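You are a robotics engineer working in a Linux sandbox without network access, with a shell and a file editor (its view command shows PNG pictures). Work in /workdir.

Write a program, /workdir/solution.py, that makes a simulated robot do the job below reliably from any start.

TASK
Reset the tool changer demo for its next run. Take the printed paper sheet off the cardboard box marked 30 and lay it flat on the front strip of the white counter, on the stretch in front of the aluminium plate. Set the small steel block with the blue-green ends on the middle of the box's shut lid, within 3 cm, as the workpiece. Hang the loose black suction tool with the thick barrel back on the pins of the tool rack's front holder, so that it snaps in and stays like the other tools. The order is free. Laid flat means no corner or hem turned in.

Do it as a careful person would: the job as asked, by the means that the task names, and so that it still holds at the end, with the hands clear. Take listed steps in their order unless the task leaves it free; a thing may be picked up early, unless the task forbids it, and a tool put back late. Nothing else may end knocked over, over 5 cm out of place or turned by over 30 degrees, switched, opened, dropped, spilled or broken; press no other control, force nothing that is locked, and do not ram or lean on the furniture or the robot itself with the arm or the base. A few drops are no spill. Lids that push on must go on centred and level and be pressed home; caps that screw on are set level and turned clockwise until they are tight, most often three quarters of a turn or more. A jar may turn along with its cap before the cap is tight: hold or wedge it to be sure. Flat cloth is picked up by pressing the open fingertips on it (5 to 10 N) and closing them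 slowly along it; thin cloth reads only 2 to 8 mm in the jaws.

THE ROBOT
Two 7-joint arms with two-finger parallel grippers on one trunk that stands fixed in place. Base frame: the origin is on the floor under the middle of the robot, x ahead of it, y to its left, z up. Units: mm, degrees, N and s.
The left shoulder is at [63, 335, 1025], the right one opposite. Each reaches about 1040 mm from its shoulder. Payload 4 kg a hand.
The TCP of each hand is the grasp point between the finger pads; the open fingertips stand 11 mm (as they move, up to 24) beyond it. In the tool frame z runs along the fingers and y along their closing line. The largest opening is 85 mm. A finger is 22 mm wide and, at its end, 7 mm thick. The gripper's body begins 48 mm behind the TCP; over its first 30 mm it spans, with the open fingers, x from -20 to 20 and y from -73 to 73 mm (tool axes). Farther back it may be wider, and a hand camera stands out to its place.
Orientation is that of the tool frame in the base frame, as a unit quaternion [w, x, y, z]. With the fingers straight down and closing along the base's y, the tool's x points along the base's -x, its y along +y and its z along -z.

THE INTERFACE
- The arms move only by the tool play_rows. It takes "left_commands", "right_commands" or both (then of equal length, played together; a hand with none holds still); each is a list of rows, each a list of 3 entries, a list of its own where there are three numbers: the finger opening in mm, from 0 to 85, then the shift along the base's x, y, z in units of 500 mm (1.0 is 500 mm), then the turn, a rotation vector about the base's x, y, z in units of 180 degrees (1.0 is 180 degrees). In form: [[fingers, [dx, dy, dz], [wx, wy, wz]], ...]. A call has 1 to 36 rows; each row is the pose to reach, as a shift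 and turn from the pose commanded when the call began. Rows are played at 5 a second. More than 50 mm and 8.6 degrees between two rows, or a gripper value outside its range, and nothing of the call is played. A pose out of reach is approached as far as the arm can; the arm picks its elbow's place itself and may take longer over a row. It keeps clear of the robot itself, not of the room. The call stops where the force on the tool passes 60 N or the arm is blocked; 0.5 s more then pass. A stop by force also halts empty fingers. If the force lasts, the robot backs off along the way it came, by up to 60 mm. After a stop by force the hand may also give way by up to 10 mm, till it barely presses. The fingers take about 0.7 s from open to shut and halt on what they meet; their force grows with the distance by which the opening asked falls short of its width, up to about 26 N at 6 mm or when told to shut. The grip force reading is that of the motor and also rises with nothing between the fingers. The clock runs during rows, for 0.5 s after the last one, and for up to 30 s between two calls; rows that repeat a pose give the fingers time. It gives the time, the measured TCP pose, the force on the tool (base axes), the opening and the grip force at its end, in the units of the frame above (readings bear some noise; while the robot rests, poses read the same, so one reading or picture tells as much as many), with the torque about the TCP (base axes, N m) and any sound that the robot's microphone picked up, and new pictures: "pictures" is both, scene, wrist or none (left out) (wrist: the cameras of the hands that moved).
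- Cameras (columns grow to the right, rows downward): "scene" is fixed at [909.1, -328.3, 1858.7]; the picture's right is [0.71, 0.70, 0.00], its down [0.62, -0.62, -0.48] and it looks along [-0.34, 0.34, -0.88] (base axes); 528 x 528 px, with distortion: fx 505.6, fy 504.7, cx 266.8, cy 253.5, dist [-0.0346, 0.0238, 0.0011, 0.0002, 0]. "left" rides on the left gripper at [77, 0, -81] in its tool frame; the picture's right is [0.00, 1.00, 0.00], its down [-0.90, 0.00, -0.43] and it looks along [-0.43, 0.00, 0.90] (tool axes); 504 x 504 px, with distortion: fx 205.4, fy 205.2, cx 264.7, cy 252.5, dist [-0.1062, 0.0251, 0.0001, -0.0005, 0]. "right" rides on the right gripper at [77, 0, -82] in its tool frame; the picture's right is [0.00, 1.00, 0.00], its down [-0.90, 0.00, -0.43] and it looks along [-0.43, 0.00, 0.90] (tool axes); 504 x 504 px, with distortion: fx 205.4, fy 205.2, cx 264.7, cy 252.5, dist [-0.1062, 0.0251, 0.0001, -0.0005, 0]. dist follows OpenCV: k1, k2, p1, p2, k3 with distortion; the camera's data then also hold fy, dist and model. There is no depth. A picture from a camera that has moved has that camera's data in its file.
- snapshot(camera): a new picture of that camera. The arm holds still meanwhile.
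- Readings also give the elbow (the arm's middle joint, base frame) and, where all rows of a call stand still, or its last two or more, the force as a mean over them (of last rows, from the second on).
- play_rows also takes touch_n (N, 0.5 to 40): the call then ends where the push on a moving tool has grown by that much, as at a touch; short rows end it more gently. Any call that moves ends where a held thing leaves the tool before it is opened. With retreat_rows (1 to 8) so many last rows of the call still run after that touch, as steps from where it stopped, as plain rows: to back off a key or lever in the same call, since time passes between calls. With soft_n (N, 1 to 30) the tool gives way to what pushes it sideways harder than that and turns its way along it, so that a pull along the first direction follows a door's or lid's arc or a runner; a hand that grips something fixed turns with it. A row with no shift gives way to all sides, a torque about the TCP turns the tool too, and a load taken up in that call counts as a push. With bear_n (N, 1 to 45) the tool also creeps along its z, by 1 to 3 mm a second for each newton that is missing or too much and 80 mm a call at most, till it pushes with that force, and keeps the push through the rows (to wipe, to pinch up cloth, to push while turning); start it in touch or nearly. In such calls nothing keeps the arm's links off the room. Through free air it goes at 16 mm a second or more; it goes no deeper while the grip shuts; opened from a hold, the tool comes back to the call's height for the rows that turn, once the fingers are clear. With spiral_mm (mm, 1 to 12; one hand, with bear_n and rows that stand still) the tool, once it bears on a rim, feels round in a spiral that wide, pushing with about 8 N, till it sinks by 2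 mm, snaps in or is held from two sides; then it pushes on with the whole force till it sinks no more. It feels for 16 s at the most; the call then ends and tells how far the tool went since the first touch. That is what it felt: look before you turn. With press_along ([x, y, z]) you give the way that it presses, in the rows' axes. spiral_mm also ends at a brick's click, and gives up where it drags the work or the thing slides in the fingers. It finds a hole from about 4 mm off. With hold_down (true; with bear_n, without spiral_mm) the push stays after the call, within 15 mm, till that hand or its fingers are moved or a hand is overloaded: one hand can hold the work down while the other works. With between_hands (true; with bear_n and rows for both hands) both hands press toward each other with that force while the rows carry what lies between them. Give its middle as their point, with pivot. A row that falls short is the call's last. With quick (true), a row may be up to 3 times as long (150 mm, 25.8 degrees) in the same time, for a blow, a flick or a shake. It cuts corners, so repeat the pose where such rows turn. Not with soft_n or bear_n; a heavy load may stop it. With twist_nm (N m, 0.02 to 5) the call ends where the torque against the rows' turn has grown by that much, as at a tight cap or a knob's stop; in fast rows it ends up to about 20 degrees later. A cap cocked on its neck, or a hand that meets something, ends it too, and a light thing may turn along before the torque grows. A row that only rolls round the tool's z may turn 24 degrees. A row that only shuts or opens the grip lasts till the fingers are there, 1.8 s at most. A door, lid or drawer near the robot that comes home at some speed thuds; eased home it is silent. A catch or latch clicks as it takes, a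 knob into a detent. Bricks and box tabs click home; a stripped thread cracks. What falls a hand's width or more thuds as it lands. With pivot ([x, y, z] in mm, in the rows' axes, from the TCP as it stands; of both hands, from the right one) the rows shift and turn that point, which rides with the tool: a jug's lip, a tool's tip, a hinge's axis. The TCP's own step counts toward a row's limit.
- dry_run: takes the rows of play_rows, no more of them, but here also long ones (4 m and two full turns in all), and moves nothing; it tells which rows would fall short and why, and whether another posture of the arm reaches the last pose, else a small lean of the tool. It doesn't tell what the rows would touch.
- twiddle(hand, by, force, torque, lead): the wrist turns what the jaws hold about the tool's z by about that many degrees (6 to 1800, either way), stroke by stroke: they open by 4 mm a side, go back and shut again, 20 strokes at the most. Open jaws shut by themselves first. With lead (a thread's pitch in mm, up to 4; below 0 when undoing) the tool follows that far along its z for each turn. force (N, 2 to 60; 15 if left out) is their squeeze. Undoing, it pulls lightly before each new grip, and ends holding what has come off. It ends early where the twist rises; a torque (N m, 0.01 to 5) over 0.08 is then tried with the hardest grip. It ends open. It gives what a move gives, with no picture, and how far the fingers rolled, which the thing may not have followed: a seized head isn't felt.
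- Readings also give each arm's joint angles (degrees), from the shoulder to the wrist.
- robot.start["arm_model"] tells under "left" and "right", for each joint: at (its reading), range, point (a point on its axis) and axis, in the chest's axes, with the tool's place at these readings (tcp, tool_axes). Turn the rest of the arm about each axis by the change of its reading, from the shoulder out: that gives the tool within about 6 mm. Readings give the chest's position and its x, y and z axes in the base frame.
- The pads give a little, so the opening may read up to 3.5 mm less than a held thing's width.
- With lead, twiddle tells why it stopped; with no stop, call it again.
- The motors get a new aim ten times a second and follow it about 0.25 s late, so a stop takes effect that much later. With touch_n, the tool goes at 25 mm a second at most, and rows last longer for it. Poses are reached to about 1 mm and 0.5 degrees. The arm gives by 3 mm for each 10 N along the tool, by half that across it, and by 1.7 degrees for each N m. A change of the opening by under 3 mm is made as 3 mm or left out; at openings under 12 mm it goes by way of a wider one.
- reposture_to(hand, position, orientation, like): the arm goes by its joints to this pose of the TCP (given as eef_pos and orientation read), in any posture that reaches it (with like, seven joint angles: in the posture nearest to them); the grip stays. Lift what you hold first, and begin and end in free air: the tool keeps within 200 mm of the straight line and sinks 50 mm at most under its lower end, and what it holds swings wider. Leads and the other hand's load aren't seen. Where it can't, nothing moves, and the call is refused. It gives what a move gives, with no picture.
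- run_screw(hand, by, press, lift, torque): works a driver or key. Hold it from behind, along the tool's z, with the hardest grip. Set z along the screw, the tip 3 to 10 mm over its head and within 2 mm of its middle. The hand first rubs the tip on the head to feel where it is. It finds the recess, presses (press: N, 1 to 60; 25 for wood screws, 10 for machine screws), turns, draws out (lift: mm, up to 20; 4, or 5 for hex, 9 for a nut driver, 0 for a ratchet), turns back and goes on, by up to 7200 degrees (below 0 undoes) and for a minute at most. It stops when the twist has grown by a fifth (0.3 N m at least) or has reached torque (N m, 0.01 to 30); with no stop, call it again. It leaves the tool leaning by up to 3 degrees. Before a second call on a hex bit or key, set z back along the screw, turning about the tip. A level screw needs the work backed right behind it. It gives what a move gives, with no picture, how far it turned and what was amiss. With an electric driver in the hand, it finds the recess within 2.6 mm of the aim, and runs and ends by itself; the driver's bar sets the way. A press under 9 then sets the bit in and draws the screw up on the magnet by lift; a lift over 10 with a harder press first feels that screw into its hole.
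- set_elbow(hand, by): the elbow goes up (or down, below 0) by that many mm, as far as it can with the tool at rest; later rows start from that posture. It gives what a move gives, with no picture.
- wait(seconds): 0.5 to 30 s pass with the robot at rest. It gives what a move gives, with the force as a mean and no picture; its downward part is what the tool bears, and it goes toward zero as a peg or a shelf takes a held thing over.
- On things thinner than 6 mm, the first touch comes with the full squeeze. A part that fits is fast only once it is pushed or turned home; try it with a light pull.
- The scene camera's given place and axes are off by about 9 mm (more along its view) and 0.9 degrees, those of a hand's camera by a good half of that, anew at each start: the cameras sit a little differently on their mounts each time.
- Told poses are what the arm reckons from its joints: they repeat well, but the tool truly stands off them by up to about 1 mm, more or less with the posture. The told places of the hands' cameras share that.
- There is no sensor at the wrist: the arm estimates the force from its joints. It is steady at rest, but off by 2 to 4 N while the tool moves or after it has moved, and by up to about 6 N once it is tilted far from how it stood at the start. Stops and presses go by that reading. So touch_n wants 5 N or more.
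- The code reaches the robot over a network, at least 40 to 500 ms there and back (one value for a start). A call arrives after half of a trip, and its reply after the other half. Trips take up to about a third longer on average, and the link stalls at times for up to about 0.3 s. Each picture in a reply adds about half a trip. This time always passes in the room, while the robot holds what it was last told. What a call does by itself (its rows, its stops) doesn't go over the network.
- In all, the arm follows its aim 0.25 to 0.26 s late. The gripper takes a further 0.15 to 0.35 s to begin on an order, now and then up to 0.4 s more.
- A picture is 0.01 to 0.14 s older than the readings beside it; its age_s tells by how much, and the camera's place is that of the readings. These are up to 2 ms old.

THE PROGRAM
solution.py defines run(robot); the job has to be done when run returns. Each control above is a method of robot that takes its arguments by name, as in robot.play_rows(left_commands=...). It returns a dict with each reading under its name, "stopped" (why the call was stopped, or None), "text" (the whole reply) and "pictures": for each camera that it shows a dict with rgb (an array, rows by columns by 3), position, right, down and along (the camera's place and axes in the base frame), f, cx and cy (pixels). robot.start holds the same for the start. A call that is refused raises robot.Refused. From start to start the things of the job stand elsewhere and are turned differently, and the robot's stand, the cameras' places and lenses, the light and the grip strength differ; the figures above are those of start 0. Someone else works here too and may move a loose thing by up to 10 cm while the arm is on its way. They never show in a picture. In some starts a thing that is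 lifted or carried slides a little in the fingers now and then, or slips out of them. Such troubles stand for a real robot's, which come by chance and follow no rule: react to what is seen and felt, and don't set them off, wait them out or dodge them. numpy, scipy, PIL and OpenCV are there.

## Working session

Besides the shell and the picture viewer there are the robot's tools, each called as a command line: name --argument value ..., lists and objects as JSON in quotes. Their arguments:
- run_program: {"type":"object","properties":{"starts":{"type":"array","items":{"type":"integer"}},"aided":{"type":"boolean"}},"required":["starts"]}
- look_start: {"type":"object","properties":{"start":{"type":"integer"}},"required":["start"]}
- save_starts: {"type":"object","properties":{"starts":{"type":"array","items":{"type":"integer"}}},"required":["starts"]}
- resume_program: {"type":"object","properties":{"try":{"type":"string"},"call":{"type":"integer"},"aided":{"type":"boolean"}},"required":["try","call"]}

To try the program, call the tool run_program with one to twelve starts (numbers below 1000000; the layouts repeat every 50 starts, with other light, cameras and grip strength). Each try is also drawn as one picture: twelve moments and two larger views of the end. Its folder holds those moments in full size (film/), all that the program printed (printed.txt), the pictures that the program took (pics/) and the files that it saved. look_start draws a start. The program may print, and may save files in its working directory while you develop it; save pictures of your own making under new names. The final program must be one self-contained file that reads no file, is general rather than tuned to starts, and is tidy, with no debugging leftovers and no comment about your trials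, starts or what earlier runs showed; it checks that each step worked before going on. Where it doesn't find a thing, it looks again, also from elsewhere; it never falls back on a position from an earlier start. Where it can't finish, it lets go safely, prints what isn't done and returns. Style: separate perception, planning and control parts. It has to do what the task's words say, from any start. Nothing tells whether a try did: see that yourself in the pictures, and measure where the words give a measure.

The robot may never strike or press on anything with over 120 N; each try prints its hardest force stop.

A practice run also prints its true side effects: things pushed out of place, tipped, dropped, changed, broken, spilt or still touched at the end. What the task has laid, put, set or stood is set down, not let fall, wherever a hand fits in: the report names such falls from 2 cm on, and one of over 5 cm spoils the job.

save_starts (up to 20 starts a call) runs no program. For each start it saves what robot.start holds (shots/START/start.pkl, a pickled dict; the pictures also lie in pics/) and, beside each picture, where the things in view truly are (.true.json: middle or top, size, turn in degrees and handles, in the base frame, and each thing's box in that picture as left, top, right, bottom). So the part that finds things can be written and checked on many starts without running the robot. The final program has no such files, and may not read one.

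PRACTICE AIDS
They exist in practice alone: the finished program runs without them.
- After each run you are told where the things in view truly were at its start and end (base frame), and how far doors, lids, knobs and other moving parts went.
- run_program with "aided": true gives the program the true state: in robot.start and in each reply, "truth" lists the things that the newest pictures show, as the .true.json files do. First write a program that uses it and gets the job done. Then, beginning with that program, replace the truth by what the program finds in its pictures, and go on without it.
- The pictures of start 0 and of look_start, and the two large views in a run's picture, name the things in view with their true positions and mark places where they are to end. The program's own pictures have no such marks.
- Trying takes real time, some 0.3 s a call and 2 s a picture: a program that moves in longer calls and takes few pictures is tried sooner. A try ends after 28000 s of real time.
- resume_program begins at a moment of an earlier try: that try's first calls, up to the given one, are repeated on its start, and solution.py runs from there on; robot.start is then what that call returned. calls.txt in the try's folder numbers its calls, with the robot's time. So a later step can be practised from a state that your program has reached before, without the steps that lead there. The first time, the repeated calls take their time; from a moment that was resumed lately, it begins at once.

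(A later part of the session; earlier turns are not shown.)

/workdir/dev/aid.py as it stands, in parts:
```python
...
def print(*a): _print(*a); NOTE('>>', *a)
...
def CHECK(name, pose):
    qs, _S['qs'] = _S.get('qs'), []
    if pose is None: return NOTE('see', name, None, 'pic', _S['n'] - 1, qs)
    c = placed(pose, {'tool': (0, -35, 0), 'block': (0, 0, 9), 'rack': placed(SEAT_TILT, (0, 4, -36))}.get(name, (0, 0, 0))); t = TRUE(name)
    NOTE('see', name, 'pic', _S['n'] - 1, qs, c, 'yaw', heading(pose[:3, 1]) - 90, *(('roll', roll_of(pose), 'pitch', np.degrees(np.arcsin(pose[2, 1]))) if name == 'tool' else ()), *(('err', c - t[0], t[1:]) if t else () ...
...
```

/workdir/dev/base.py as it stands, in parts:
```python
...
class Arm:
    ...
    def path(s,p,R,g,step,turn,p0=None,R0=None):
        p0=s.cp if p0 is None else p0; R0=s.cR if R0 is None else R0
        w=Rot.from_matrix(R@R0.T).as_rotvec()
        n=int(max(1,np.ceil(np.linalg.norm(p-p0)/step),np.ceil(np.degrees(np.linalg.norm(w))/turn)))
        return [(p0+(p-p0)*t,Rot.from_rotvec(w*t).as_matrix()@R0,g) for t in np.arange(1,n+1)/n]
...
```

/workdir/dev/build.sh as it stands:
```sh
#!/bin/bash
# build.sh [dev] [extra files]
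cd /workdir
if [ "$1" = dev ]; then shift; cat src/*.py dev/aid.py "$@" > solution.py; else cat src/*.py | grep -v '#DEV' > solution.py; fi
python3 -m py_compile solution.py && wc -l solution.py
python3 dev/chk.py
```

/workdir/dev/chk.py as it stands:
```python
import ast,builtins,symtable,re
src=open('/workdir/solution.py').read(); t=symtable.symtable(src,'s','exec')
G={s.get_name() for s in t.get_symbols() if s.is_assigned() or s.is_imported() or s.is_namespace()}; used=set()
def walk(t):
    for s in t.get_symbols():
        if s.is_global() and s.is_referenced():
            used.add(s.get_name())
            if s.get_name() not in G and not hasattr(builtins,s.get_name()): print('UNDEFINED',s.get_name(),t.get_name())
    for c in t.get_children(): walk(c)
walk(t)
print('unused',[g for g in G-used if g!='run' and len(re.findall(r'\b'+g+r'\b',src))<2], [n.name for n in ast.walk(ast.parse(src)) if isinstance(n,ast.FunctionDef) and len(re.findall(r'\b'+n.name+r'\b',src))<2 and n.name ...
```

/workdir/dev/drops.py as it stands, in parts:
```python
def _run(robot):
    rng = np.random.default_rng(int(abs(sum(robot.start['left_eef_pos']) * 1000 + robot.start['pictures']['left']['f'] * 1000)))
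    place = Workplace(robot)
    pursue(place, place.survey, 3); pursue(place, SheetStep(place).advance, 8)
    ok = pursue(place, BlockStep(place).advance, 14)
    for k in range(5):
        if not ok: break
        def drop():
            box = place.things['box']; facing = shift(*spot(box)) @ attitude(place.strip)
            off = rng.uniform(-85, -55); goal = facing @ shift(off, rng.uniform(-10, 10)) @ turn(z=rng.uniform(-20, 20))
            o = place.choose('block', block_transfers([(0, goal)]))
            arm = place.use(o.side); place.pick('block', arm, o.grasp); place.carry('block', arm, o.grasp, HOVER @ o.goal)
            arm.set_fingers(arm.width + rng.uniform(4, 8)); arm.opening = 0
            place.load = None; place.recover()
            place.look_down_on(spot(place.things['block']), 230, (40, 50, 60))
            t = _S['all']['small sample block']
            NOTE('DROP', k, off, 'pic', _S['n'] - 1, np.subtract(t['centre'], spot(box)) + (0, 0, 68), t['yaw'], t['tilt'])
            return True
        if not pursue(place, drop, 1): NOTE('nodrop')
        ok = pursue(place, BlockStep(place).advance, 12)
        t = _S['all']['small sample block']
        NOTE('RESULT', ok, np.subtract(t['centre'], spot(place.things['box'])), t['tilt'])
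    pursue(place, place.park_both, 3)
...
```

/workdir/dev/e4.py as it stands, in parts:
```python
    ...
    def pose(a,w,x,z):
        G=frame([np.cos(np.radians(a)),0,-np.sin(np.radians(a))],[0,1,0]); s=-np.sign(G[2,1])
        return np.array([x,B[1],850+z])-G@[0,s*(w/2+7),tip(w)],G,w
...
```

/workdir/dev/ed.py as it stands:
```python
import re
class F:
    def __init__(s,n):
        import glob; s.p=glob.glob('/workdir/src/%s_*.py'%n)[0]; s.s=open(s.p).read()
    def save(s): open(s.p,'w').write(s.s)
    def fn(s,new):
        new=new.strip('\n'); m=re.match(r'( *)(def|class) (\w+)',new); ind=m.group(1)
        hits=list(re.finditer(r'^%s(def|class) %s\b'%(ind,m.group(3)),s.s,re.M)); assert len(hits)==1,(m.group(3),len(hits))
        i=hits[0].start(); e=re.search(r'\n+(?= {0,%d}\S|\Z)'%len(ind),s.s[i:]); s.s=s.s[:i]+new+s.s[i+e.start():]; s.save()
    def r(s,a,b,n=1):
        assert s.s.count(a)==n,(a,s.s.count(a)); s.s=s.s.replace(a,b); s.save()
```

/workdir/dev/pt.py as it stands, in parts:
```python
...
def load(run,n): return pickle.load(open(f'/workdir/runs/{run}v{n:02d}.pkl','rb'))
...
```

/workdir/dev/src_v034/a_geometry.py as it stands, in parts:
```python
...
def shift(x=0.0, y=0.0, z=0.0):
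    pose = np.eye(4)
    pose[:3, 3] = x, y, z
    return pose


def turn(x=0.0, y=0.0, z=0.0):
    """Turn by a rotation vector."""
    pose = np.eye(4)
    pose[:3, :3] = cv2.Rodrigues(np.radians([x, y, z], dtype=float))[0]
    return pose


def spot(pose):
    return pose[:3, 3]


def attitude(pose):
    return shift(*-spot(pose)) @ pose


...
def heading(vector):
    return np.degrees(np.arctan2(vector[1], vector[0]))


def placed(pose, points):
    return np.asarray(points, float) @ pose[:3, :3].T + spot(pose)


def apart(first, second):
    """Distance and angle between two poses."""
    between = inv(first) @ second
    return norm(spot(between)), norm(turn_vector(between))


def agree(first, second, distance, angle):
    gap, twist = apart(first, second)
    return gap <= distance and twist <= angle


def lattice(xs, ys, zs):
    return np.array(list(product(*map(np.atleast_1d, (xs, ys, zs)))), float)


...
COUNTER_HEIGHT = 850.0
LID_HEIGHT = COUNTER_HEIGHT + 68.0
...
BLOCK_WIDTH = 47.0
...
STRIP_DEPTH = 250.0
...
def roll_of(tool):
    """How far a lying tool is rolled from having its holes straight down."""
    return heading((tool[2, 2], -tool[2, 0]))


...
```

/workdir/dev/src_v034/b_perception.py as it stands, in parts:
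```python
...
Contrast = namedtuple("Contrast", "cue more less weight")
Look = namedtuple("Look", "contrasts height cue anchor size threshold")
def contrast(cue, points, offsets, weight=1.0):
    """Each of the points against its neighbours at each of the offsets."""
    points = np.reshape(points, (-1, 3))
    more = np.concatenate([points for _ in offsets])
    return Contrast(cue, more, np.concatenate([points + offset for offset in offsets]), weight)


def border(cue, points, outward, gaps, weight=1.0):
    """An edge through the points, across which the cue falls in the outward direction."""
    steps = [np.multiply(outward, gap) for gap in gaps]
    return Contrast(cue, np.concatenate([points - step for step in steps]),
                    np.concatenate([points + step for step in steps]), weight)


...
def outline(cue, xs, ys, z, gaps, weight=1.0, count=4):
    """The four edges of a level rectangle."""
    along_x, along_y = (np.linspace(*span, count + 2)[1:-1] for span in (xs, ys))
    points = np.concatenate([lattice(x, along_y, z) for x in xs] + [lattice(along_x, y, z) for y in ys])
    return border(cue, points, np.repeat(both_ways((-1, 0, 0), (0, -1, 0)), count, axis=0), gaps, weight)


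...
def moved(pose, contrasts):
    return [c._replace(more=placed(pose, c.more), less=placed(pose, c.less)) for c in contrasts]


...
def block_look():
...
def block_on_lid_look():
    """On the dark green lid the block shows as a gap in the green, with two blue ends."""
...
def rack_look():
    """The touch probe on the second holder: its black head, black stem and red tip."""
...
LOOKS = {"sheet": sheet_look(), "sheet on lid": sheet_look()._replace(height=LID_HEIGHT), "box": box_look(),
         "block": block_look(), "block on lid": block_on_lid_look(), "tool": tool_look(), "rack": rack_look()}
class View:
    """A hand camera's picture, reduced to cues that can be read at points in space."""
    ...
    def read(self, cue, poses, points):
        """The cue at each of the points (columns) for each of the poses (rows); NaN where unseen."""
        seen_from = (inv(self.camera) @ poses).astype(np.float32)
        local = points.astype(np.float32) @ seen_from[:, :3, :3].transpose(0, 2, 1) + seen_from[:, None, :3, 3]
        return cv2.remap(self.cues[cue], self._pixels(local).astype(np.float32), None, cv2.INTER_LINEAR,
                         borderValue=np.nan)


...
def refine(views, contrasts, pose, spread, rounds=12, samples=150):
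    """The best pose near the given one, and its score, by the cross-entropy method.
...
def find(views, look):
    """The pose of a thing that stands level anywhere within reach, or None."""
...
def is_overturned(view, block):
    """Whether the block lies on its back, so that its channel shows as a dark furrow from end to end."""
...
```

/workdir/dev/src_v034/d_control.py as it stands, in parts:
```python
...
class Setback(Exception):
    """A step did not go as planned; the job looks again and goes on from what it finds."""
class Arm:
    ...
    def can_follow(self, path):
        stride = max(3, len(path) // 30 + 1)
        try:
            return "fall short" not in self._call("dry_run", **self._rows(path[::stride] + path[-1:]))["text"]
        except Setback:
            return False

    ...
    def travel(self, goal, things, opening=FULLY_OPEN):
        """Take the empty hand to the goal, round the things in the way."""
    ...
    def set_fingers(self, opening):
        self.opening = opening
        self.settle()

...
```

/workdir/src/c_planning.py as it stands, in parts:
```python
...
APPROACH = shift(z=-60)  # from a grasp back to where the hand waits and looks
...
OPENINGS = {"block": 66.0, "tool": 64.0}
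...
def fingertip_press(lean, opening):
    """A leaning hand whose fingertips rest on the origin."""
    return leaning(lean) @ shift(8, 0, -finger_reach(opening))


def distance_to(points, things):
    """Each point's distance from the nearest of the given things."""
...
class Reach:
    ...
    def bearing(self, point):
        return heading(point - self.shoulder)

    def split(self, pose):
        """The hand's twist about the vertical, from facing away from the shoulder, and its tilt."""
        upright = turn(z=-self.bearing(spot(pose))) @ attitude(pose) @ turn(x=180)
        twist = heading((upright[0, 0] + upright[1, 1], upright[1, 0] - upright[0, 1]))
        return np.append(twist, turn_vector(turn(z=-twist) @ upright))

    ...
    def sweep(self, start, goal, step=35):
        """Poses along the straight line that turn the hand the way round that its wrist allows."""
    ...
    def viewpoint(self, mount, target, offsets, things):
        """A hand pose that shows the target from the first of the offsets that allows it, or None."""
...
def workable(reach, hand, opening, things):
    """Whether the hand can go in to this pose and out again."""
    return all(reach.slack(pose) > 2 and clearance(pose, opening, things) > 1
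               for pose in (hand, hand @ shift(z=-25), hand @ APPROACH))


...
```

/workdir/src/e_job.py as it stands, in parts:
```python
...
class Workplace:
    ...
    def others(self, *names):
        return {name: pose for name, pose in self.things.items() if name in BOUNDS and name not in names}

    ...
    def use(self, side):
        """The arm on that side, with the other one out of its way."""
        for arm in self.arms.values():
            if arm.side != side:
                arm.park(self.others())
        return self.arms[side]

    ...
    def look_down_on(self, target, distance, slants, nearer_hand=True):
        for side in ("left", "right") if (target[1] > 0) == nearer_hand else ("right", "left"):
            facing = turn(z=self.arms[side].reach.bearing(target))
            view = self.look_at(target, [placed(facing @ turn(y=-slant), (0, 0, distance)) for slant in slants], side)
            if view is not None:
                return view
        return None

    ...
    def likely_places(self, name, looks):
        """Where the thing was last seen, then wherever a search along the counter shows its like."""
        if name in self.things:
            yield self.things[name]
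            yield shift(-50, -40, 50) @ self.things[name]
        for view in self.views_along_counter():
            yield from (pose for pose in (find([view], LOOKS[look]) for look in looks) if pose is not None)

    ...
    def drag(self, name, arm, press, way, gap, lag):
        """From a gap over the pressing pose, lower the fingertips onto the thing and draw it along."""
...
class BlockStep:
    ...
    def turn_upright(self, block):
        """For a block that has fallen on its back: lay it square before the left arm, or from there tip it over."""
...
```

View /tmp/seq.png

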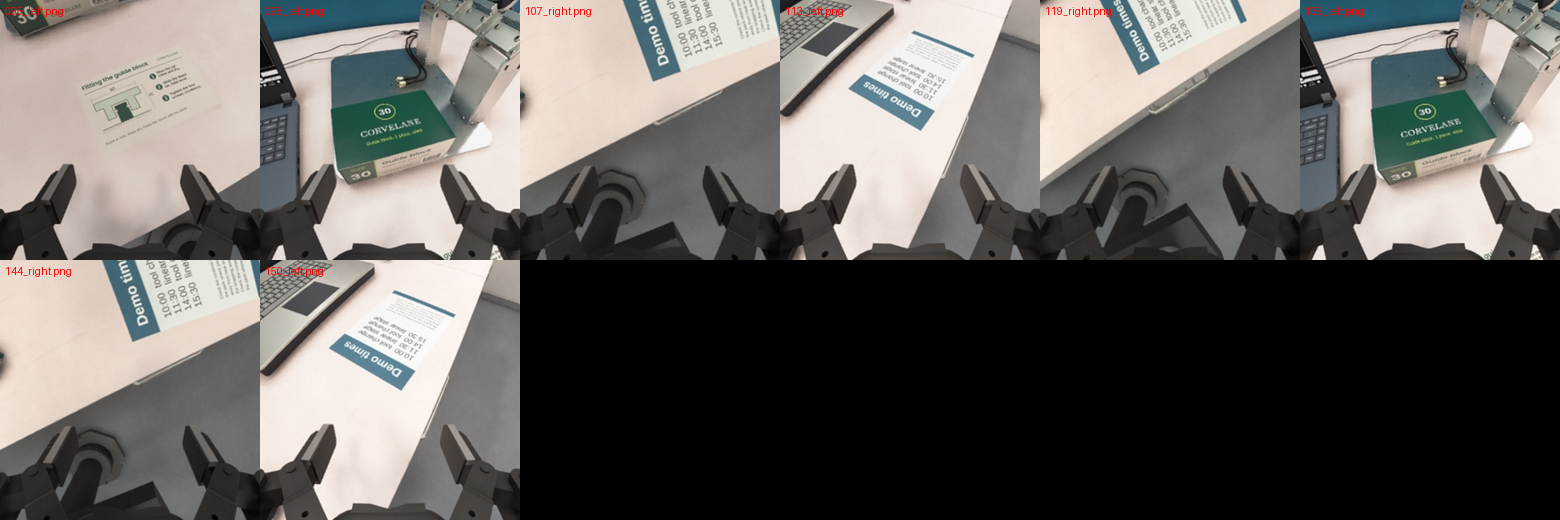

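```bash
cd /workdir && grep -h "there block" runs/036_start2/log.txt runs/036_start45/log.txt runs/036_start38/log.txt runs/036_start41/log.txt | cut -d' ' -f3- | tr '\n' ';'; echo; grep -E "see block|DROP|>>" runs/036_start38/log.txt | tail -14 | cut -c1-150;  grep -E "see block|DROP|>>" runs/036_start2/log.txt | sed -n 8,16p| cut -c1-150; grep -E "see block|DROP|>>" runs/036_start45/log.txt | sed -n 11,16p| cut -c1-150; cat dev/vv.py | head -30
```

```text
block 0.90 1.25 0.61;block on lid 0.56 1.99 7.48;block 0.79 0.44 0.32;block on lid 0.57 1.85 10.35;block on lid 0.58 2.37 10.25;block on lid 0.58 2.96 8.94;block 0.89 2.08 1.56;block 0.83 2.83 0.13;block 0.90 1.76 0.28;block on lid 0.57 1.23 2.26;block 0.87 1.67 1.51;block 0.86 1.86 0.54;block on lid 0.55 1.29 6.65;block 0.87 0.97 2.43;block on lid 0.54 1.53 1.12;block on lid 0.35 1.60 3.40;block on lid 0.35 0.57 1.04;block on lid 0.34 1.80 1.18;block on lid 0.35 1.23 0.34;block on lid 0.36 2.66 0.90;block on lid 0.35 2.03 0.06;block on lid 0.35 1.71 0.57;block on lid 0.34 3.03 1.29;block on lid 0.34 2.47 0.87;block on lid 0.34 4.89 2.58;block on lid 0.35 0.59 0.53;block on lid 0.35 0.92 0.51;block 0.87 0.53 0.35;block on lid 0.57 1.85 6.24;block 0.87 0.35 0.51;block on lid 0.56 1.86 5.47;block 0.85 2.64 1.69;block on lid 0.56 1.38 1.86;block 0.90 1.36 1.53;block on lid 0.57 2.66 7.82;block 0.88 3.00 0.24;block 0.86 1.47 0.83;block 0.92 1.53 0.25;block on lid 0.57 0.57 2.22;block 0.89 1.29 0.40;block 0.06 17.30 1.20;block 0.78 2.82 2.18;block 0.89 0.72 0.28;block on lid 0.60 1.99 7.55;block 0.90 0.16 0.70;block on lid 0.59 0.90 5.94;block 0.85 0.42 1.30;block 0.89 0.67 0.19;block on lid 0.59 0.75 0.94;block 0.91 0.86 0.66;block on lid 0.58 1.42 1.39;block 0.88 0.34 0.09;block on lid 0.59 0.64 4.63;block 0.76 0.59 3.24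;
[315] see block None pic 42 [0.3]
[320] see block pic 43 [0.83] [ 638.1 -129.8  859. ] yaw -128.16 err [-0.9  0.2  0. ] (-128.0, 180)
[351] see block None pic 45 [0.3]
[354] see block pic 46 [0.88] [538.6 363.  859. ] yaw -86.72 err [-1.4 -0.   0. ] (-86.0, 0)
[383] see block pic 48 [0.83] [843.3 144.5 927. ] yaw -181.54 err [-0.7 -0.5  0. ] (180.0, 0)
[397] DROP 4 -80.72 pic 50 [-247.8  -36.    10. ] -87.00 180
[400] see block None pic 51 [0.31]
[415] see block pic 54 [0.46, 0.41, 0.88] [597.5 109.3 859. ] yaw -86.23 err [ 0.5  0.3 -1. ] (-87.0, 180)
[444] see block None pic 56 [0.3]
[449] see block pic 57 [0.82] [ 635.6 -128.4  859. ] yaw -128.43 err [-0.4 -0.4  0. ] (-129.0, 180)
[455] >> Setback: the block is no longer where it was.
[458] see block None pic 59 [0.31]
[465] see block pic 60 [0.79] [ 607.7 -195.1  859. ] yaw -130.27 err [-0.3  1.9  0. ] (-130.0, 180)
[497] see block pic 62 [0.8] [836.3 148.4 927. ] yaw 18.90 err [-7.7  3.4  0. ] (-164.0, 180)
[138] see block None pic 21 [0.32]
[141] see block pic 22 [0.72] [751.9  94.5 859. ] yaw -165.84 err [-0.1  0.5  0. ] (-164.0, 0)
[169] see block pic 24 [0.8] [843.2  95.7 927. ] yaw -179.73 err [-1.8  0.7  0. ] (-180.0, 0)
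[173] >> Setback: the block is no longer where it was.
[176] see block pic 26 [0.79] [843.   95.5 927. ] yaw -181.10 err [-2.   0.5  0. ] (-180.0, 0)
[180] >> Setback: the block is no longer where it was.
[183] see block pic 28 [0.8] [842.9  95.5 927. ] yaw -180.11 err [-2.1  0.5  0. ] (-180.0, 0)
[197] DROP 3 -59.92 pic 30 [-160.1  139.6    9. ] 84.00 180
[200] see block None pic 31 [0.29]
[177] DROP 1 -55.04 pic 26 [-53.8  -6.7  77. ] -5.00 0
[180] see block pic 27 [0.64] [746.   87.9 927. ] yaw -184.12 err [ 3.  -0.1  0. ] (-5.0, 0)
[184] >> Setback: the block is no longer where it was.
[187] see block pic 29 [0.65] [745.6  88.2 927. ] yaw -186.06 err [2.6 0.2 0. ] (-5.0, 0)
[191] >> Setback: the block is no longer where it was.
[194] see block pic 31 [0.65] [745.5  87.  927. ] yaw -185.46 err [ 2.5 -1.   0. ] (-5.0, 0)
import sys,pickle,numpy as np,cv2
run=sys.argv[1]; ims=[]
size=int(sys.argv[2]); cols=int(sys.argv[3])
for n in sys.argv[4:]:
    d=pickle.load(open(f'/workdir/runs/{run}/v{int(n):02d}.pkl','rb'))
    im=cv2.resize(np.ascontiguousarray(d['picture']['rgb'][...,::-1]),(size,size),interpolation=cv2.INTER_AREA)
    cv2.putText(im,n,(4,16),0,.55,(0,0,255),2); ims.append(im)
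while len(ims)%cols: ims.append(np.zeros_like(ims[0]))
cv2.imwrite('/workdir/pics/a.png',np.vstack([np.hstack(ims[i:i+cols]) for i in range(0,len(ims),cols)]))
```

```bash
cd /workdir && cat > dev/vm.py <<'E'
import sys,pickle,numpy as np,cv2
ims=[]
for a in sys.argv[1:]:
    run,ns=a.split(':')
    for n in ns.split(','):
        d=pickle.load(open(f'/workdir/runs/{run}/v{int(n):02d}.pkl','rb'))
        im=np.ascontiguousarray(d['picture']['rgb'][60:380,105:425,::-1])
        cv2.putText(im,run[-3:]+':'+n,(4,16),0,.55,(0,0,255),2); ims.append(im)
cols=min(5,len(ims))
while len(ims)%cols: ims.append(np.zeros_like(ims[0]))
cv2.imwrite('/tmp/vm.png',np.vstack([np.hstack(ims[i:i+cols]) for i in range(0,len(ims),cols)]))
E
python3 dev/vm.py 036_start2:25 036_start45:27,28 036_start35:31,33,34 036_start38:54,57,60,62; grep -E "transfer" runs/036_start38/log.txt | tail -4
```

```text
[356] transfer 12.50 left [  4.6  -0.   27.2  39.   -0.  175.7] [844.4 145.  918.    0.    0.  179.9]
[416] transfer 27.50 left [ -0.   -2.8  26.7  11.8 -11.8  89.4] [ 637.3 -128.1  850.    -0.    -0.  -128.8]
[450] transfer -101 left [ -0.  -10.5  20.1  55.8 -55.8  76.9] [514.2 361.6 875.8 -79.1  74.5 -61.4]
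[466] transfer 25.50 right [  7.8  -0.   26.   68.9  -0.  166.3] [ 844.9  145.2  918.    -0.    -0.  -165.1]
```

View /tmp/vm.png

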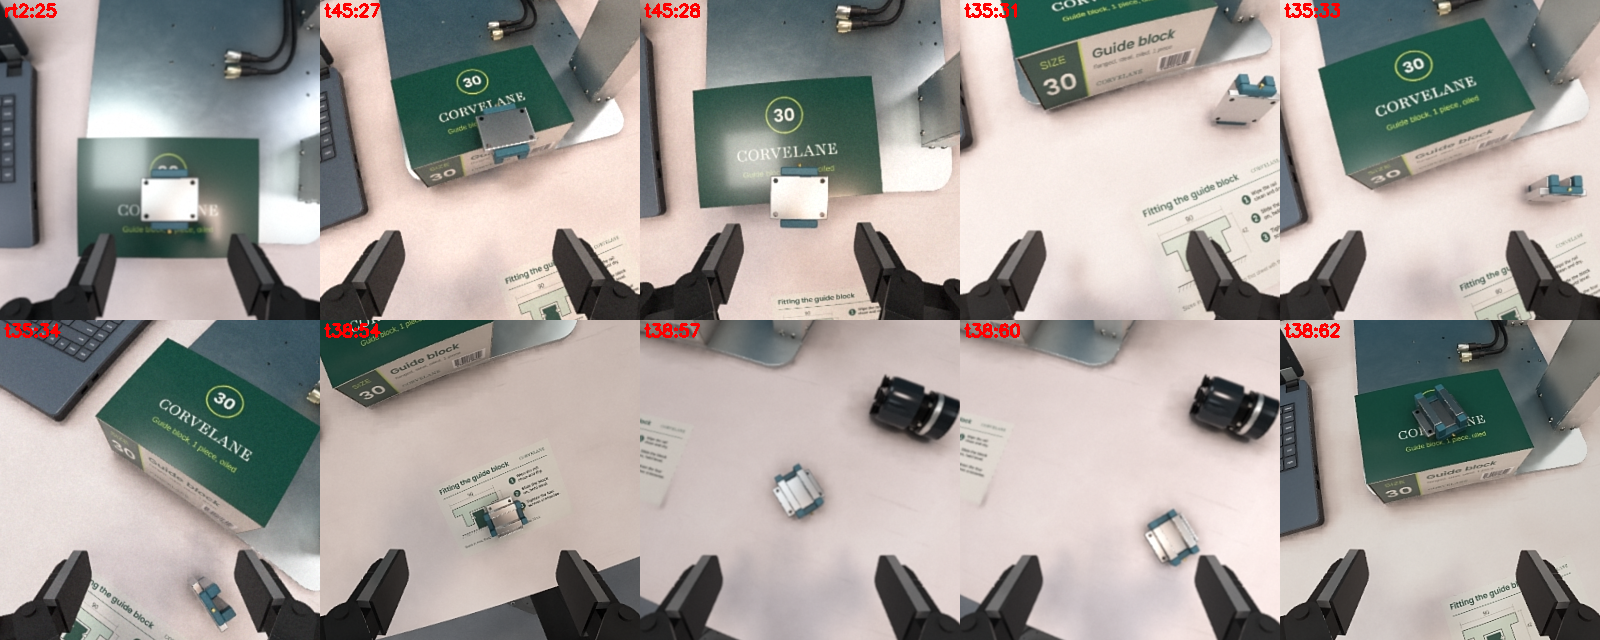

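```bash
cd /workdir && python3 - <<'E'
import sys; sys.path.insert(0,'dev')
from ed import F
a=F('a')
a.r('BLOCK_WIDTH = 47.0\n','BLOCK_WIDTH = 47.0\nBLOCK_HEIGHT = 19.0\n')
b=F('b')
b.r('''def tool_look():''','''def block_on_end_look():
    """The upper end of a block that has landed on end, with x across its thin side and the origin under its top."""
    end = lattice((-4, 4), (-12, -8, 8, 12), BLOCK_HEIGHT)
    return Look([
        contrast("teal", end, [np.sign(end) * (0, 16, 0)]),
        outline("teal", (-8.5, 8.5), (-15, 15), BLOCK_HEIGHT, (3, 5)),
        Contrast("bare", lattice((-40, -15, 15, 40), (-38, 38), BLOCK_HEIGHT), end, 1),
        Contrast("blue", end, lattice((-40, -15, 15, 40), (-38, 38), BLOCK_HEIGHT), 1),
    ], COUNTER_HEIGHT + 49 - BLOCK_HEIGHT, "teal", (0, 0, BLOCK_HEIGHT), 9, 0.56)


def tool_look():''')
b.r('''         "block": block_look(), "block on lid": block_on_lid_look(), "tool": tool_look(), "rack": rack_look()}''',
'''         "block": block_look(), "block on lid": block_on_lid_look(), "block on end": block_on_end_look(),
         "tool": tool_look(), "rack": rack_look()}''')
b.fn('''
def still_there(view, name, pose):
    """Whether a close view shows the thing where it is thought to be, with the look that goes with its height."""
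    look = min((LOOKS[key] for key in LOOKS if key.startswith(name)), key=lambda look: abs(look.height - pose[2, 3]))
    level = pose @ turn(y=-roll_of(pose))
    seen, quality = refine([view], look.contrasts, level, (2, 2, 0, 0, 0, 2))
    NOTE('there', name, quality, *apart(seen, level))  #DEV
    return quality > look.threshold - 0.16 and agree(seen, level, 9, 15)
''')
E
cat dev/base.py; cat > dev/t16.py <<'E'
import glob,pickle,sys
src=''.join(open(f).read() for f in sorted(glob.glob('/workdir/src/*.py')))
Q=[]
def LOG(q): Q.append(round(float(q),2))
def NOTE(*a): pass
exec(src)
np.set_printoptions(precision=1,suppress=True)
def V(run,n):
    d=pickle.load(open(f'/workdir/runs/{run}/v{n:02d}.pkl','rb')); return View(d['picture'],d['camera'],d['hand'],d['opening']),d['truth']
if __name__=='__main__':
    print({k:l.threshold for k,l in LOOKS.items()})
    for run,ns in (('036_start35',range(31,46)),('036_start38',(14,15,16,54,57)),('036_start24',(14,16,17,18))):
        for n in ns:
            v,t=V(run,n); p=find([v],LOOKS['block on end']._replace(threshold=0)); b=t.get('small sample block')
            print(run,n,Q[-1],spot(p),round(heading(p[:3,0])),b and b['centre'])
    for n in (43,54,57,60):
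        v,t=V('036_start38',n); p=find([v],LOOKS['block']); print(n,is_overturned(v,p),Q[-1],placed(inv(p),spot(v.camera)))
E
python3 dev/t16.py
```

```text
import numpy as np, cv2, pickle
from scipy.spatial.transform import Rotation as Rot
np.set_printoptions(precision=2, suppress=True, linewidth=160)
def unit(v):
    v=np.asarray(v,float); return v/np.linalg.norm(v)
def frame(z, x):
    z=unit(z); x=np.asarray(x,float); x=unit(x-z*(x@z)); return np.column_stack([x,np.cross(z,x),z])
def q2m(q): return Rot.from_quat([q[1],q[2],q[3],q[0]]).as_matrix()
def m2q(R):
    q=Rot.from_matrix(R).as_quat(); return [q[3],q[0],q[1],q[2]]
def rot(axis,deg): return Rot.from_rotvec(unit(axis)*np.radians(deg)).as_matrix()
DOWN=frame([0,0,-1],[-1,0,0])
CAMP=np.array([77,0,-81.5]); CAMR=np.column_stack([[0,1,0],unit([-.902,0,-.431]),unit([-.431,0,.902])])
class Arm:
    def __init__(s,robot,side):
        s.r=robot; s.side=side; s.kin=Kin(robot.start,side) if 'arm_model' in robot.start else None; s.take(robot.start); s.sync(); s.grip=85. if s.width>80 else (0. if s.last[side+'_finger_force']>5 else s.width)
    def take(s,o):
        s.last=o; k=s.side; s.truth={t['name']:t for t in o.get('truth') or []}
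        s.p=np.array(o[k+'_eef_pos'],float); s.R=q2m(o[k+'_orientation']); s.width=o[k+'_grip_width']; s.force=np.array(o[k+'_contact_force']); s.torque=np.array(o[k+'_torque']); s.j=np.array(o[k+'_joint angles'])
    def sync(s): s.cp=s.p.copy(); s.cR=s.R.copy()
    def rows(s,poses):
        return [[float(g),((p-s.cp)/500).tolist(),(Rot.from_matrix(R@s.cR.T).as_rotvec()/np.pi).tolist()] for p,R,g in poses]
    def play(s,poses,**kw):
        for i in range(0,len(poses),36):
            ch=poses[i:i+36]
            o=s.r.play_rows(**{s.side+'_commands':s.rows(ch)},**kw); s.take(o); s.grip=ch[-1][2]
            if o['stopped'] or 'bear_n' in kw or 'soft_n' in kw or 'out of reach' in o['text']:
                s.sync()
                if o['stopped']: print('STOP',o['stopped']); break
            else: s.cp,s.cR=ch[-1][0].copy(),ch[-1][1].copy()
        return o
    def path(s,p,R,g,step,turn,p0=None,R0=None):
        p0=s.cp if p0 is None else p0; R0=s.cR if R0 is None else R0
        w=Rot.from_matrix(R@R0.T).as_rotvec()
        n=int(max(1,np.ceil(np.linalg.norm(p-p0)/step),np.ceil(np.degrees(np.linalg.norm(w))/turn)))
        return [(p0+(p-p0)*t,Rot.from_rotvec(w*t).as_matrix()@R0,g) for t in np.arange(1,n+1)/n]
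    def go(s,p=None,R=None,g=None,step=35,turn=7,hold=1,**kw):
        p=s.cp if p is None else np.array(p,float); R=s.cR if R is None else R; g=s.grip if g is None else g
        ps=s.path(p,R,g,step,turn); ps+= [ps[-1]]*hold
        o=s.play(ps,**kw)
        e=np.linalg.norm(s.p-p); a=np.degrees(Rot.from_matrix(R@s.R.T).magnitude())
        if (e>4 or a>2): print('  off',s.side,round(e,1),round(a,1),s.j, extra(o))
        return o
    def travel(s,p,R,like=None):
        p=np.array(p,float); rng=np.random.default_rng(0); best=None; ref=s.j if like is None else np.array(like)
        for i in range(40):
            q=s.kin.ik(p,R,ref+rng.normal(0,3*i,7))
            if q is None: continue
            P=s.kin.fk(q)[2]
            c=np.linalg.norm(q-ref)+3*max(0,25-s.kin.margin(q))+2*max(0,1150-P[3,2])
            if best is None or c<best[0]: best=c,q
        if best is None: raise RuntimeError('no ik %s'%p)
        try: o=s.r.reposture_to(hand=s.side,position=p.tolist(),orientation=m2q(R),like=best[1].tolist())
        except s.r.Refused as e: raise RuntimeError('refused %s %s'%(e,best[1]))
        s.take(o); s.sync(); print('travel',p,s.j); return True
    def swing(s,p,R,g=None,step=35,**kw):
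        p=np.array(p,float); g=s.grip if g is None else g; sh=np.array([60,335 if s.side=='left' else -335,0.])
        def N(q):
            d=unit((q-sh)*[1,1,0]); return frame(d*.6+[0,0,-1],d)
        def split(q,M):
            A=N(q).T@M; z=A[:,2]; ax=np.cross([0,0,1],z); w=ax/max(1e-9,np.linalg.norm(ax))*np.arccos(np.clip(z[2],-1,1))
            B=Rot.from_rotvec(w).as_matrix().T@A; return np.r_[w,np.arctan2(B[1,0],B[0,0])]
        a=split(s.cp,s.cR); b=split(p,R)
        sg=1 if s.side=='left' else -1
        tw=np.radians(sg*(s.j[4]+s.j[6]+s.j[2]*np.cos(np.radians(s.j[3]))))
        if abs(a[3])>2.4 and abs(a[3]-tw)>np.pi: a[3]-=2*np.pi*np.sign(a[3])
        n=int(max(1,np.ceil(np.linalg.norm(p-s.cp)/step),np.ceil((np.degrees(np.linalg.norm(b-a))+np.degrees(Rot.from_matrix(N(p)@N(s.cp).T).magnitude()))/7.5)))
        ps=[]
        for t in np.arange(1,n+1)/n:
            q=s.cp+(p-s.cp)*t; c=a+(b-a)*t; ps.append((q,N(q)@Rot.from_rotvec(c[:3]).as_matrix()@Rot.from_rotvec([0,0,c[3]]).as_matrix(),g))
        o=s.play(ps+[ps[-1]],**kw)
        if np.linalg.norm(s.p-p)>5: raise RuntimeError('swing %s %s %s'%(s.p,s.j,extra(o)))
        return o
    def tr(s,n):
        t=s.truth.get(n); print('   ',n,t and {k:v for k,v in t.items() if k in('centre','yaw','tilt','own_corners','top_z','lies_open')}); return t
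    def show(s,t=''):
        print(t,s.side,'p',s.p,'w',s.width,'gf',s.last[s.side+'_finger_force'],'F',s.force,'T',s.torque,'j',s.j,extra(s.last))
    def snap(s,name=None,cam=None):
        cam=cam or s.side
        o=s.r.snapshot(camera=cam); pic=o['pictures'][cam]
        if name:
            pickle.dump(dict(pic,tcp=s.p,R=s.R,truth=o.get('truth'),width=s.width),open(name+'.pkl','wb')); cv2.imwrite(name+'.png',pic['rgb'][...,::-1])
        s.truth={t['name']:t for t in o.get('truth') or []}
        return pic
def extra(o):
    return ' | '.join(l for l in o['text'].split('\n') if not l.startswith(('left_','right_','chest','truth')) and 'joints allow' not in l)
def campose(c,t,down):
    z=unit(np.array(t,float)-c); d=np.asarray(down,float); d=unit(d-z*(d@z)); Rc=np.column_stack([np.cross(d,z),d,z])
    R=Rc@CAMR.T; return np.array(c,float)-R@CAMP,R
{'sheet': 0.55, 'sheet on lid': 0.55, 'box': 0.4, 'block': 0.56, 'block on lid': 0.45, 'block on end': 0.56, 'tool': 0.5, 'rack': 0.56}
036_start35 31 0.74 [618.8   5.4 880. ] -14 [621.0, 3.0, 875.0]
036_start35 32 0.5 [995.2 160.9 880. ] -134 [621.0, 3.0, 875.0]
036_start35 33 0.72 [619.7   4.7 880. ] -17 [621.0, 3.0, 875.0]
036_start35 34 0.54 [621.1   3.2 880. ] -12 [621.0, 3.0, 875.0]
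036_start35 35 0.76 [620.4   4.2 880. ] -18 [621.0, 3.0, 875.0]
036_start35 36 0.74 [621.    4.2 880. ] -25 [621.0, 3.0, 875.0]
036_start35 37 0.8 [ 545.9 -588.5  880. ] -2 [621.0, 3.0, 875.0]
036_start35 38 0.83 [ 545.1 -562.6  880. ] -5 [621.0, 3.0, 875.0]
036_start35 39 0.69 [620.2   3.6 880. ] 159 [621.0, 3.0, 875.0]
036_start35 40 0.69 [618.6   6.  880. ] -24 [621.0, 3.0, 875.0]
036_start35 41 0.5 [1023.1  -60.5  880. ] -89 [621.0, 3.0, 875.0]
036_start35 42 0.52 [1053.2  -89.8  880. ] 17 [621.0, 3.0, 875.0]
036_start35 43 0.61 [621.7   1.5 880. ] 166 [621.0, 3.0, 875.0]
036_start35 44 0.5 [996.8 159.3 880. ] -136 [621.0, 3.0, 875.0]
036_start35 45 0.71 [619.7   4.9 880. ] -18 [621.0, 3.0, 875.0]
036_start38 14 0.4 [799.2  23.7 880. ] 150 [575.0, -146.0, 859.0]
036_start38 15 0.41 [1068.8  207.8  880. ] 23 [575.0, -146.0, 859.0]
036_start38 16 0.46 [ 560.3 -136.8  880. ] -64 [575.0, -146.0, 859.0]
036_start38 54 0.5 [603.2 132.  880. ] 93 [597.0, 109.0, 860.0]
036_start38 57 0.53 [ 770.3 -198.4  880. ] -3 [636.0, -128.0, 859.0]
036_start24 14 0.41 [800.6 -24.  880. ] -16 [598.0, -361.0, 859.0]
036_start24 16 0.8 [ 520.4 -581.3  880. ] -7 [598.0, -361.0, 859.0]
036_start24 17 0.77 [ 615.8 -572.   880. ] -2 [598.0, -361.0, 859.0]
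036_start24 18 0.83 [ 619.2 -599.   880. ] -6 [598.0, -361.0, 859.0]
43 True 0.53 [ 49.  -32.9 221. ]
54 True 0.74 [ -8.   61.1 271.6]
57 True 0.42 [ 49.5 -30.3 221.6]
60 False nan [-17.4 -52.  222. ]
```

```bash
cd /workdir && python3 - <<'E'
import sys; sys.path.insert(0,'dev')
from ed import F
b=F('b')
b.fn('''
def block_on_end_look():
    """The upper end of a block that has landed on end, with x across its thin side and the origin under its top."""
    end = lattice((-4, 4), (8, 12), BLOCK_HEIGHT)
    beside = lattice((-15, -5, 5, 15), 42, BLOCK_HEIGHT)
    half = [
        contrast("teal", end, [(0, 16, 0)]),
        border("teal", lattice(8.5, (-12, -8, 8, 12), BLOCK_HEIGHT), (1, 0, 0), (3, 5)),
        Contrast("bare", beside, end, 1),
    ]
    height = COUNTER_HEIGHT + BLOCK_LENGTH - BLOCK_HEIGHT
    return Look(half + moved(turn(z=180), half), height, "teal", (0, 0, BLOCK_HEIGHT), 9, 0.55)
''')
a=F('a'); a.r('BLOCK_WIDTH = 47.0\nBLOCK_HEIGHT = 19.0\n','BLOCK_LENGTH, BLOCK_WIDTH, BLOCK_HEIGHT = 49.0, 47.0, 19.0\n')
E
python3 dev/t16.py | awk '{print $1,$2,$3,$4,$5,$6,$7,$8,$9}' | cut -c10-60 | tr '\n' ';'
```

```text
 0.55, 'sheet on lid': 0.55, 'box': 0.4, 'block':;35 31 0.9 [619.1 5.1 880. ] 162 [621.0,;35 32 0.55 [711.4 78.9 880. ] -37 [621.0,;35 33 0.92 [620.6 4.9 880. ] -23 [621.0,;35 34 0.59 [998.3 145.6 880. ] -138 [621.0,;35 35 0.9 [619.9 4.6 880. ] -22 [621.0,;35 36 0.89 [619.9 4.6 880. ] -23 [621.0,;35 37 0.72 [ 541.1 -584. 880. ] -136;35 38 0.85 [620.6 2.7 880. ] -22 [621.0,;35 39 0.86 [620.3 3.3 880. ] -20 [621.0,;35 40 0.85 [618.7 5.9 880. ] -22 [621.0,;35 41 0.59 [1037.1 163.5 880. ] -139 [621.0,;35 42 0.5 [1048.9 -94.2 880. ] -169 [621.0,;35 43 0.66 [622.6 1. 880. ] 179 [621.0,;35 44 0.57 [712.7 86.2 880. ] 140 [621.0,;35 45 0.9 [620.2 5. 880.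 ] -23 [621.0,;38 14 0.58 [785. 202.7 880. ] 6 [575.0,;38 15 0.53 [812.5 122. 880. ] 38 [575.0,;38 16 0.55 [ 769.4 -201. 880. ] -174;38 54 0.72 [604.6 130.6 880. ] 117 [597.0,;38 57 0.53 [ 770.3 -198.1 880. ] -175;24 14 0.53 [787. 152.3 880. ] 7 [598.0,;24 16 0.79 [ 526.8 -579.9 880. ] -50;24 17 0.8 [ 610.1 -570.6 880. ] 36;24 18 0.8 [ 620.2 -596. 880. ] -12;.53 [ 49. -32.9 221. ] ;.74 [ -8. 61.1 271.6]  ;.42 [ 49.5 -30.3 221.6]  ;nan [-17.4 -52. 222. ]  ;
```

```bash
cd /workdir && python3 - <<'E'
import sys; sys.path.insert(0,'dev')
from ed import F
b=F('b')
b.fn('''
def block_on_end_look():
    """The upper end of a block that has landed on end, with x across its thin side and the origin under its top."""
    end = lattice((-4, 4), (8, 12), BLOCK_HEIGHT)
    half = [border("teal", lattice(8.5, (-12, -8, 8, 12), BLOCK_HEIGHT), (1, 0, 0), (3, 5))]
    half += [contrast("teal", end, [(x, y, 0)]) for x, y in ((0, 12), (20, 20), (-20, 20), (35, -10))]
    half += [Contrast("bare", lattice((-15, -5, 5, 15), 42, BLOCK_HEIGHT), end, 2)]
    height = COUNTER_HEIGHT + BLOCK_LENGTH - BLOCK_HEIGHT
    return Look(half + moved(turn(z=180), half), height, "teal", (0, 0, BLOCK_HEIGHT), 9, 0.72)
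''')
E
python3 dev/t16.py | awk '{print $1,$2,$3,$4,$5,$6,$7,$8}' | cut -c10-60 | tr '\n' ';'
```

```text
 0.55, 'sheet on lid': 0.55, 'box': 0.4,;35 31 0.91 [618.5 5.4 880. ] -19;35 32 0.58 [711.6 89.1 880. ] -61;35 33 0.92 [620.3 4.9 880. ] -23;35 34 0.48 [714.2 182.6 880. ] 105;35 35 0.91 [619.8 4.7 880. ] -22;35 36 0.89 [619.7 4.7 880. ] -24;35 37 0.77 [ 546.4 -586.1 880. ];35 38 0.86 [620.6 2.5 880. ] -22;35 39 0.87 [620.4 3.2 880. ] 160;35 40 0.87 [618.4 6. 880. ] -22;35 41 0.49 [799.1 20.8 880. ] -13;35 42 0.55 [1051.8 -93. 880. ] -177;35 43 0.62 [622.7 1.2 880. ] 179;35 44 0.62 [712.3 90.1 880. ] -63;35 45 0.9 [620. 5. 880.] -22 [621.0,;38 14 0.52 [783.1 206. 880. ] 15;38 15 0.55 [812.8 126.7 880. ] -123;38 16 0.48 [ 559.9 -135.9 880. ];38 54 0.72 [604.5 130.8 880. ] 118;38 57 0.52 [ 770. -198.2 880. ];24 14 0.47 [847.6 169.9 880. ] -10;24 16 0.77 [ 527. -581.2 880. ];24 17 0.79 [ 611.7 -571.6 880. ];24 18 0.82 [ 619.4 -597.5 880. ];.53 [ 49. -32.9 221. ];.74 [ -8. 61.1 271.6] ;.42 [ 49.5 -30.3 221.6] ;nan [-17.4 -52. 222. ] ;
```

```bash
cd /workdir && python3 - <<'E'
import sys; sys.path.insert(0,'dev')
from ed import F
b=F('b')
b.r('''    LOG(np.median(furrows))  #DEV
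    return np.median(furrows) > 0.2''','''    LOG(np.median(furrows))  #DEV
    return sum(depth > 0.2 for depth in furrows) >= 2''')
c=F('c')
c.fn('''
def way_into_open(block, angles, strip, things):
    """Of short shifts at these angles to the block, the one that ends farthest from the things and the edge."""
    ways = np.array([placed(attitude(block) @ turn(z=angle), (35, 0, 0)) for angle in angles])
    from_edge = placed(inv(strip), spot(block) + ways)[:, 0] + STRIP_DEPTH / 2
    return ways[np.minimum(distance_to(spot(block) + ways, things), from_edge).argmax()]
''')
d=F('d')
d.r('''class Arm:''','''class NoWay(Setback):
    """A hand cannot get to a pose, and has not set out for it."""


class Arm:''')
d.r('raise Setback(f"no free way for the {self.side} hand")','raise NoWay(f"no free way for the {self.side} hand")')
e=F('e')
e.fn('''
    def look_at(self, target, offsets, side):
        """A view of the target from the first of the offsets that the hand can reach, or None."""
        arm = self.arms[side]
        goal = arm.reach.viewpoint(arm.mount, target, offsets, self.others())
        if goal is not None and target[1] * arm.reach.outward > -FARTHEST_ACROSS:
            with suppress(NoWay):
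                self.use(side).travel(goal, self.others())
                return arm.look()
        return None
''')
c.r('''REST_POSTURE =''','''FARTHEST_ACROSS = 400  # how far past the robot's middle a hand is sent to look
REST_POSTURE =''')
e.r('''    def locate(self, name, looks, slants=(15, 30, 45, 60)):''','''    def sight(self, guess, looks, slants):
        """The pose of a thing near the guess, which of the looks it has and the view that shows it, or None."""
        for view in filter(None, (self.look_down_on(spot(guess), 230, slants, nearer) for nearer in (True, False))):
            for look in looks:
                pose = find([view], LOOKS[look])
                if pose is not None and apart(pose, guess)[0] < 150:
                    return pose, look, view
        return None

    def locate(self, name, looks, slants=(15, 30, 45, 60)):''')
e.fn('''
    def locate(self, name, looks, slants=(15, 30, 45, 60)):
        """Search for the thing till it is sighted; if it lies well aside, a second view is aimed at it."""
        for guess in self.likely_places(name, looks):
            sighting = self.sight(guess, looks, slants)
            if sighting and apart(sighting[0], guess)[0] > 55:
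                sighting = self.sight(sighting[0], looks, slants) or sighting
            if sighting:
                self.things[name] = sighting[0]
                CHECK(name, sighting[0])  #DEV
                return sighting
        raise Setback(f"the {name} is nowhere to be seen")
''')
e.fn('''
    def approach(self, name, arm, hand, opening):
        """Stop short of a hand pose at the thing, and make sure by a last look that it is still in its place."""
        arm.travel(hand @ APPROACH, self.others(), opening)
        if not still_there(arm.look(), name, self.things[name]):
            raise Setback(f"the {name} is no longer where it was")
''')
e.fn('''
    def free_block(self):
        """Rest shut fingertips on the block and draw them toward the open, at one of the angles to it."""
        block, things = self.things["block"], self.others("block")
        for swing, lean, arm in product((0, 35, -35), (35, 20, 50), self.arms.values()):
            facing = turn(z=arm.reach.bearing(spot(block)) + swing)
            press = shift(*spot(block)) @ shift(z=BLOCK_HEIGHT) @ facing @ fingertip_press(lean, 0)
            if workable(arm.reach, press, 0, things) and arm.can_follow(arm.reach.sweep(arm.aim, press)):
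                self.approach("block", self.use(arm.side), press, OPENINGS["block"])
                arm.set_fingers(0)
                self.drag("block", arm, press, way_into_open(block, angles, self.strip, things), gap=22, lag=2.8)
                return
        raise Setback("no hand can get at the block")
''')
e.r('def free_block(self):','def nudge_block(self, angles):')
e.r('''            if name == "block":
                self.free_block()
''','''            if name == "block" and is_hemmed_in(self.things[name], self.others(name)):
                self.nudge_block(range(0, 360, 15))
''')
c.r('''def way_into_open(''','''def is_hemmed_in(block, things):
    """Whether the block lies on the counter too near something else for the open fingers."""
    return block[2, 3] < LID_HEIGHT - 5 and distance_to([spot(block)], things)[0] < 75


def way_into_open(''')
e.r('''        else:
            block, _, view = place.locate("block", ["block"])
            if is_overturned(view, block) and self.righting_moves_left:
                self.turn_upright(block)
                return False
''','''        elif not self.get_upright():
            return False
''')
e.r('''    def turn_upright(self, block):''','''    def get_upright(self):
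        """Whether the block is found upright on the counter; if a fall has left it otherwise, work on that."""
        try:
            block, _, view = self.place.locate("block", ["block"])
        except Setback:
            self.place.locate("block", ["block on end"])
            self.place.nudge_block((0, 180))
            return False
        if is_overturned(view, block) and self.righting_moves_left:
            self.turn_over(block)
            return False
        return True

    def turn_over(self, block):''')
e.r('for attempts in (14, 7):','for attempts in (18, 8):')
E
sed -i 's/rng.uniform(-85, -55)/rng.uniform(-84, -52)/; s/range(5)/range(6)/' dev/drops.py
dev/build.sh dev dev/drops.py
```

```text
1520 solution.py
unused [] []
```

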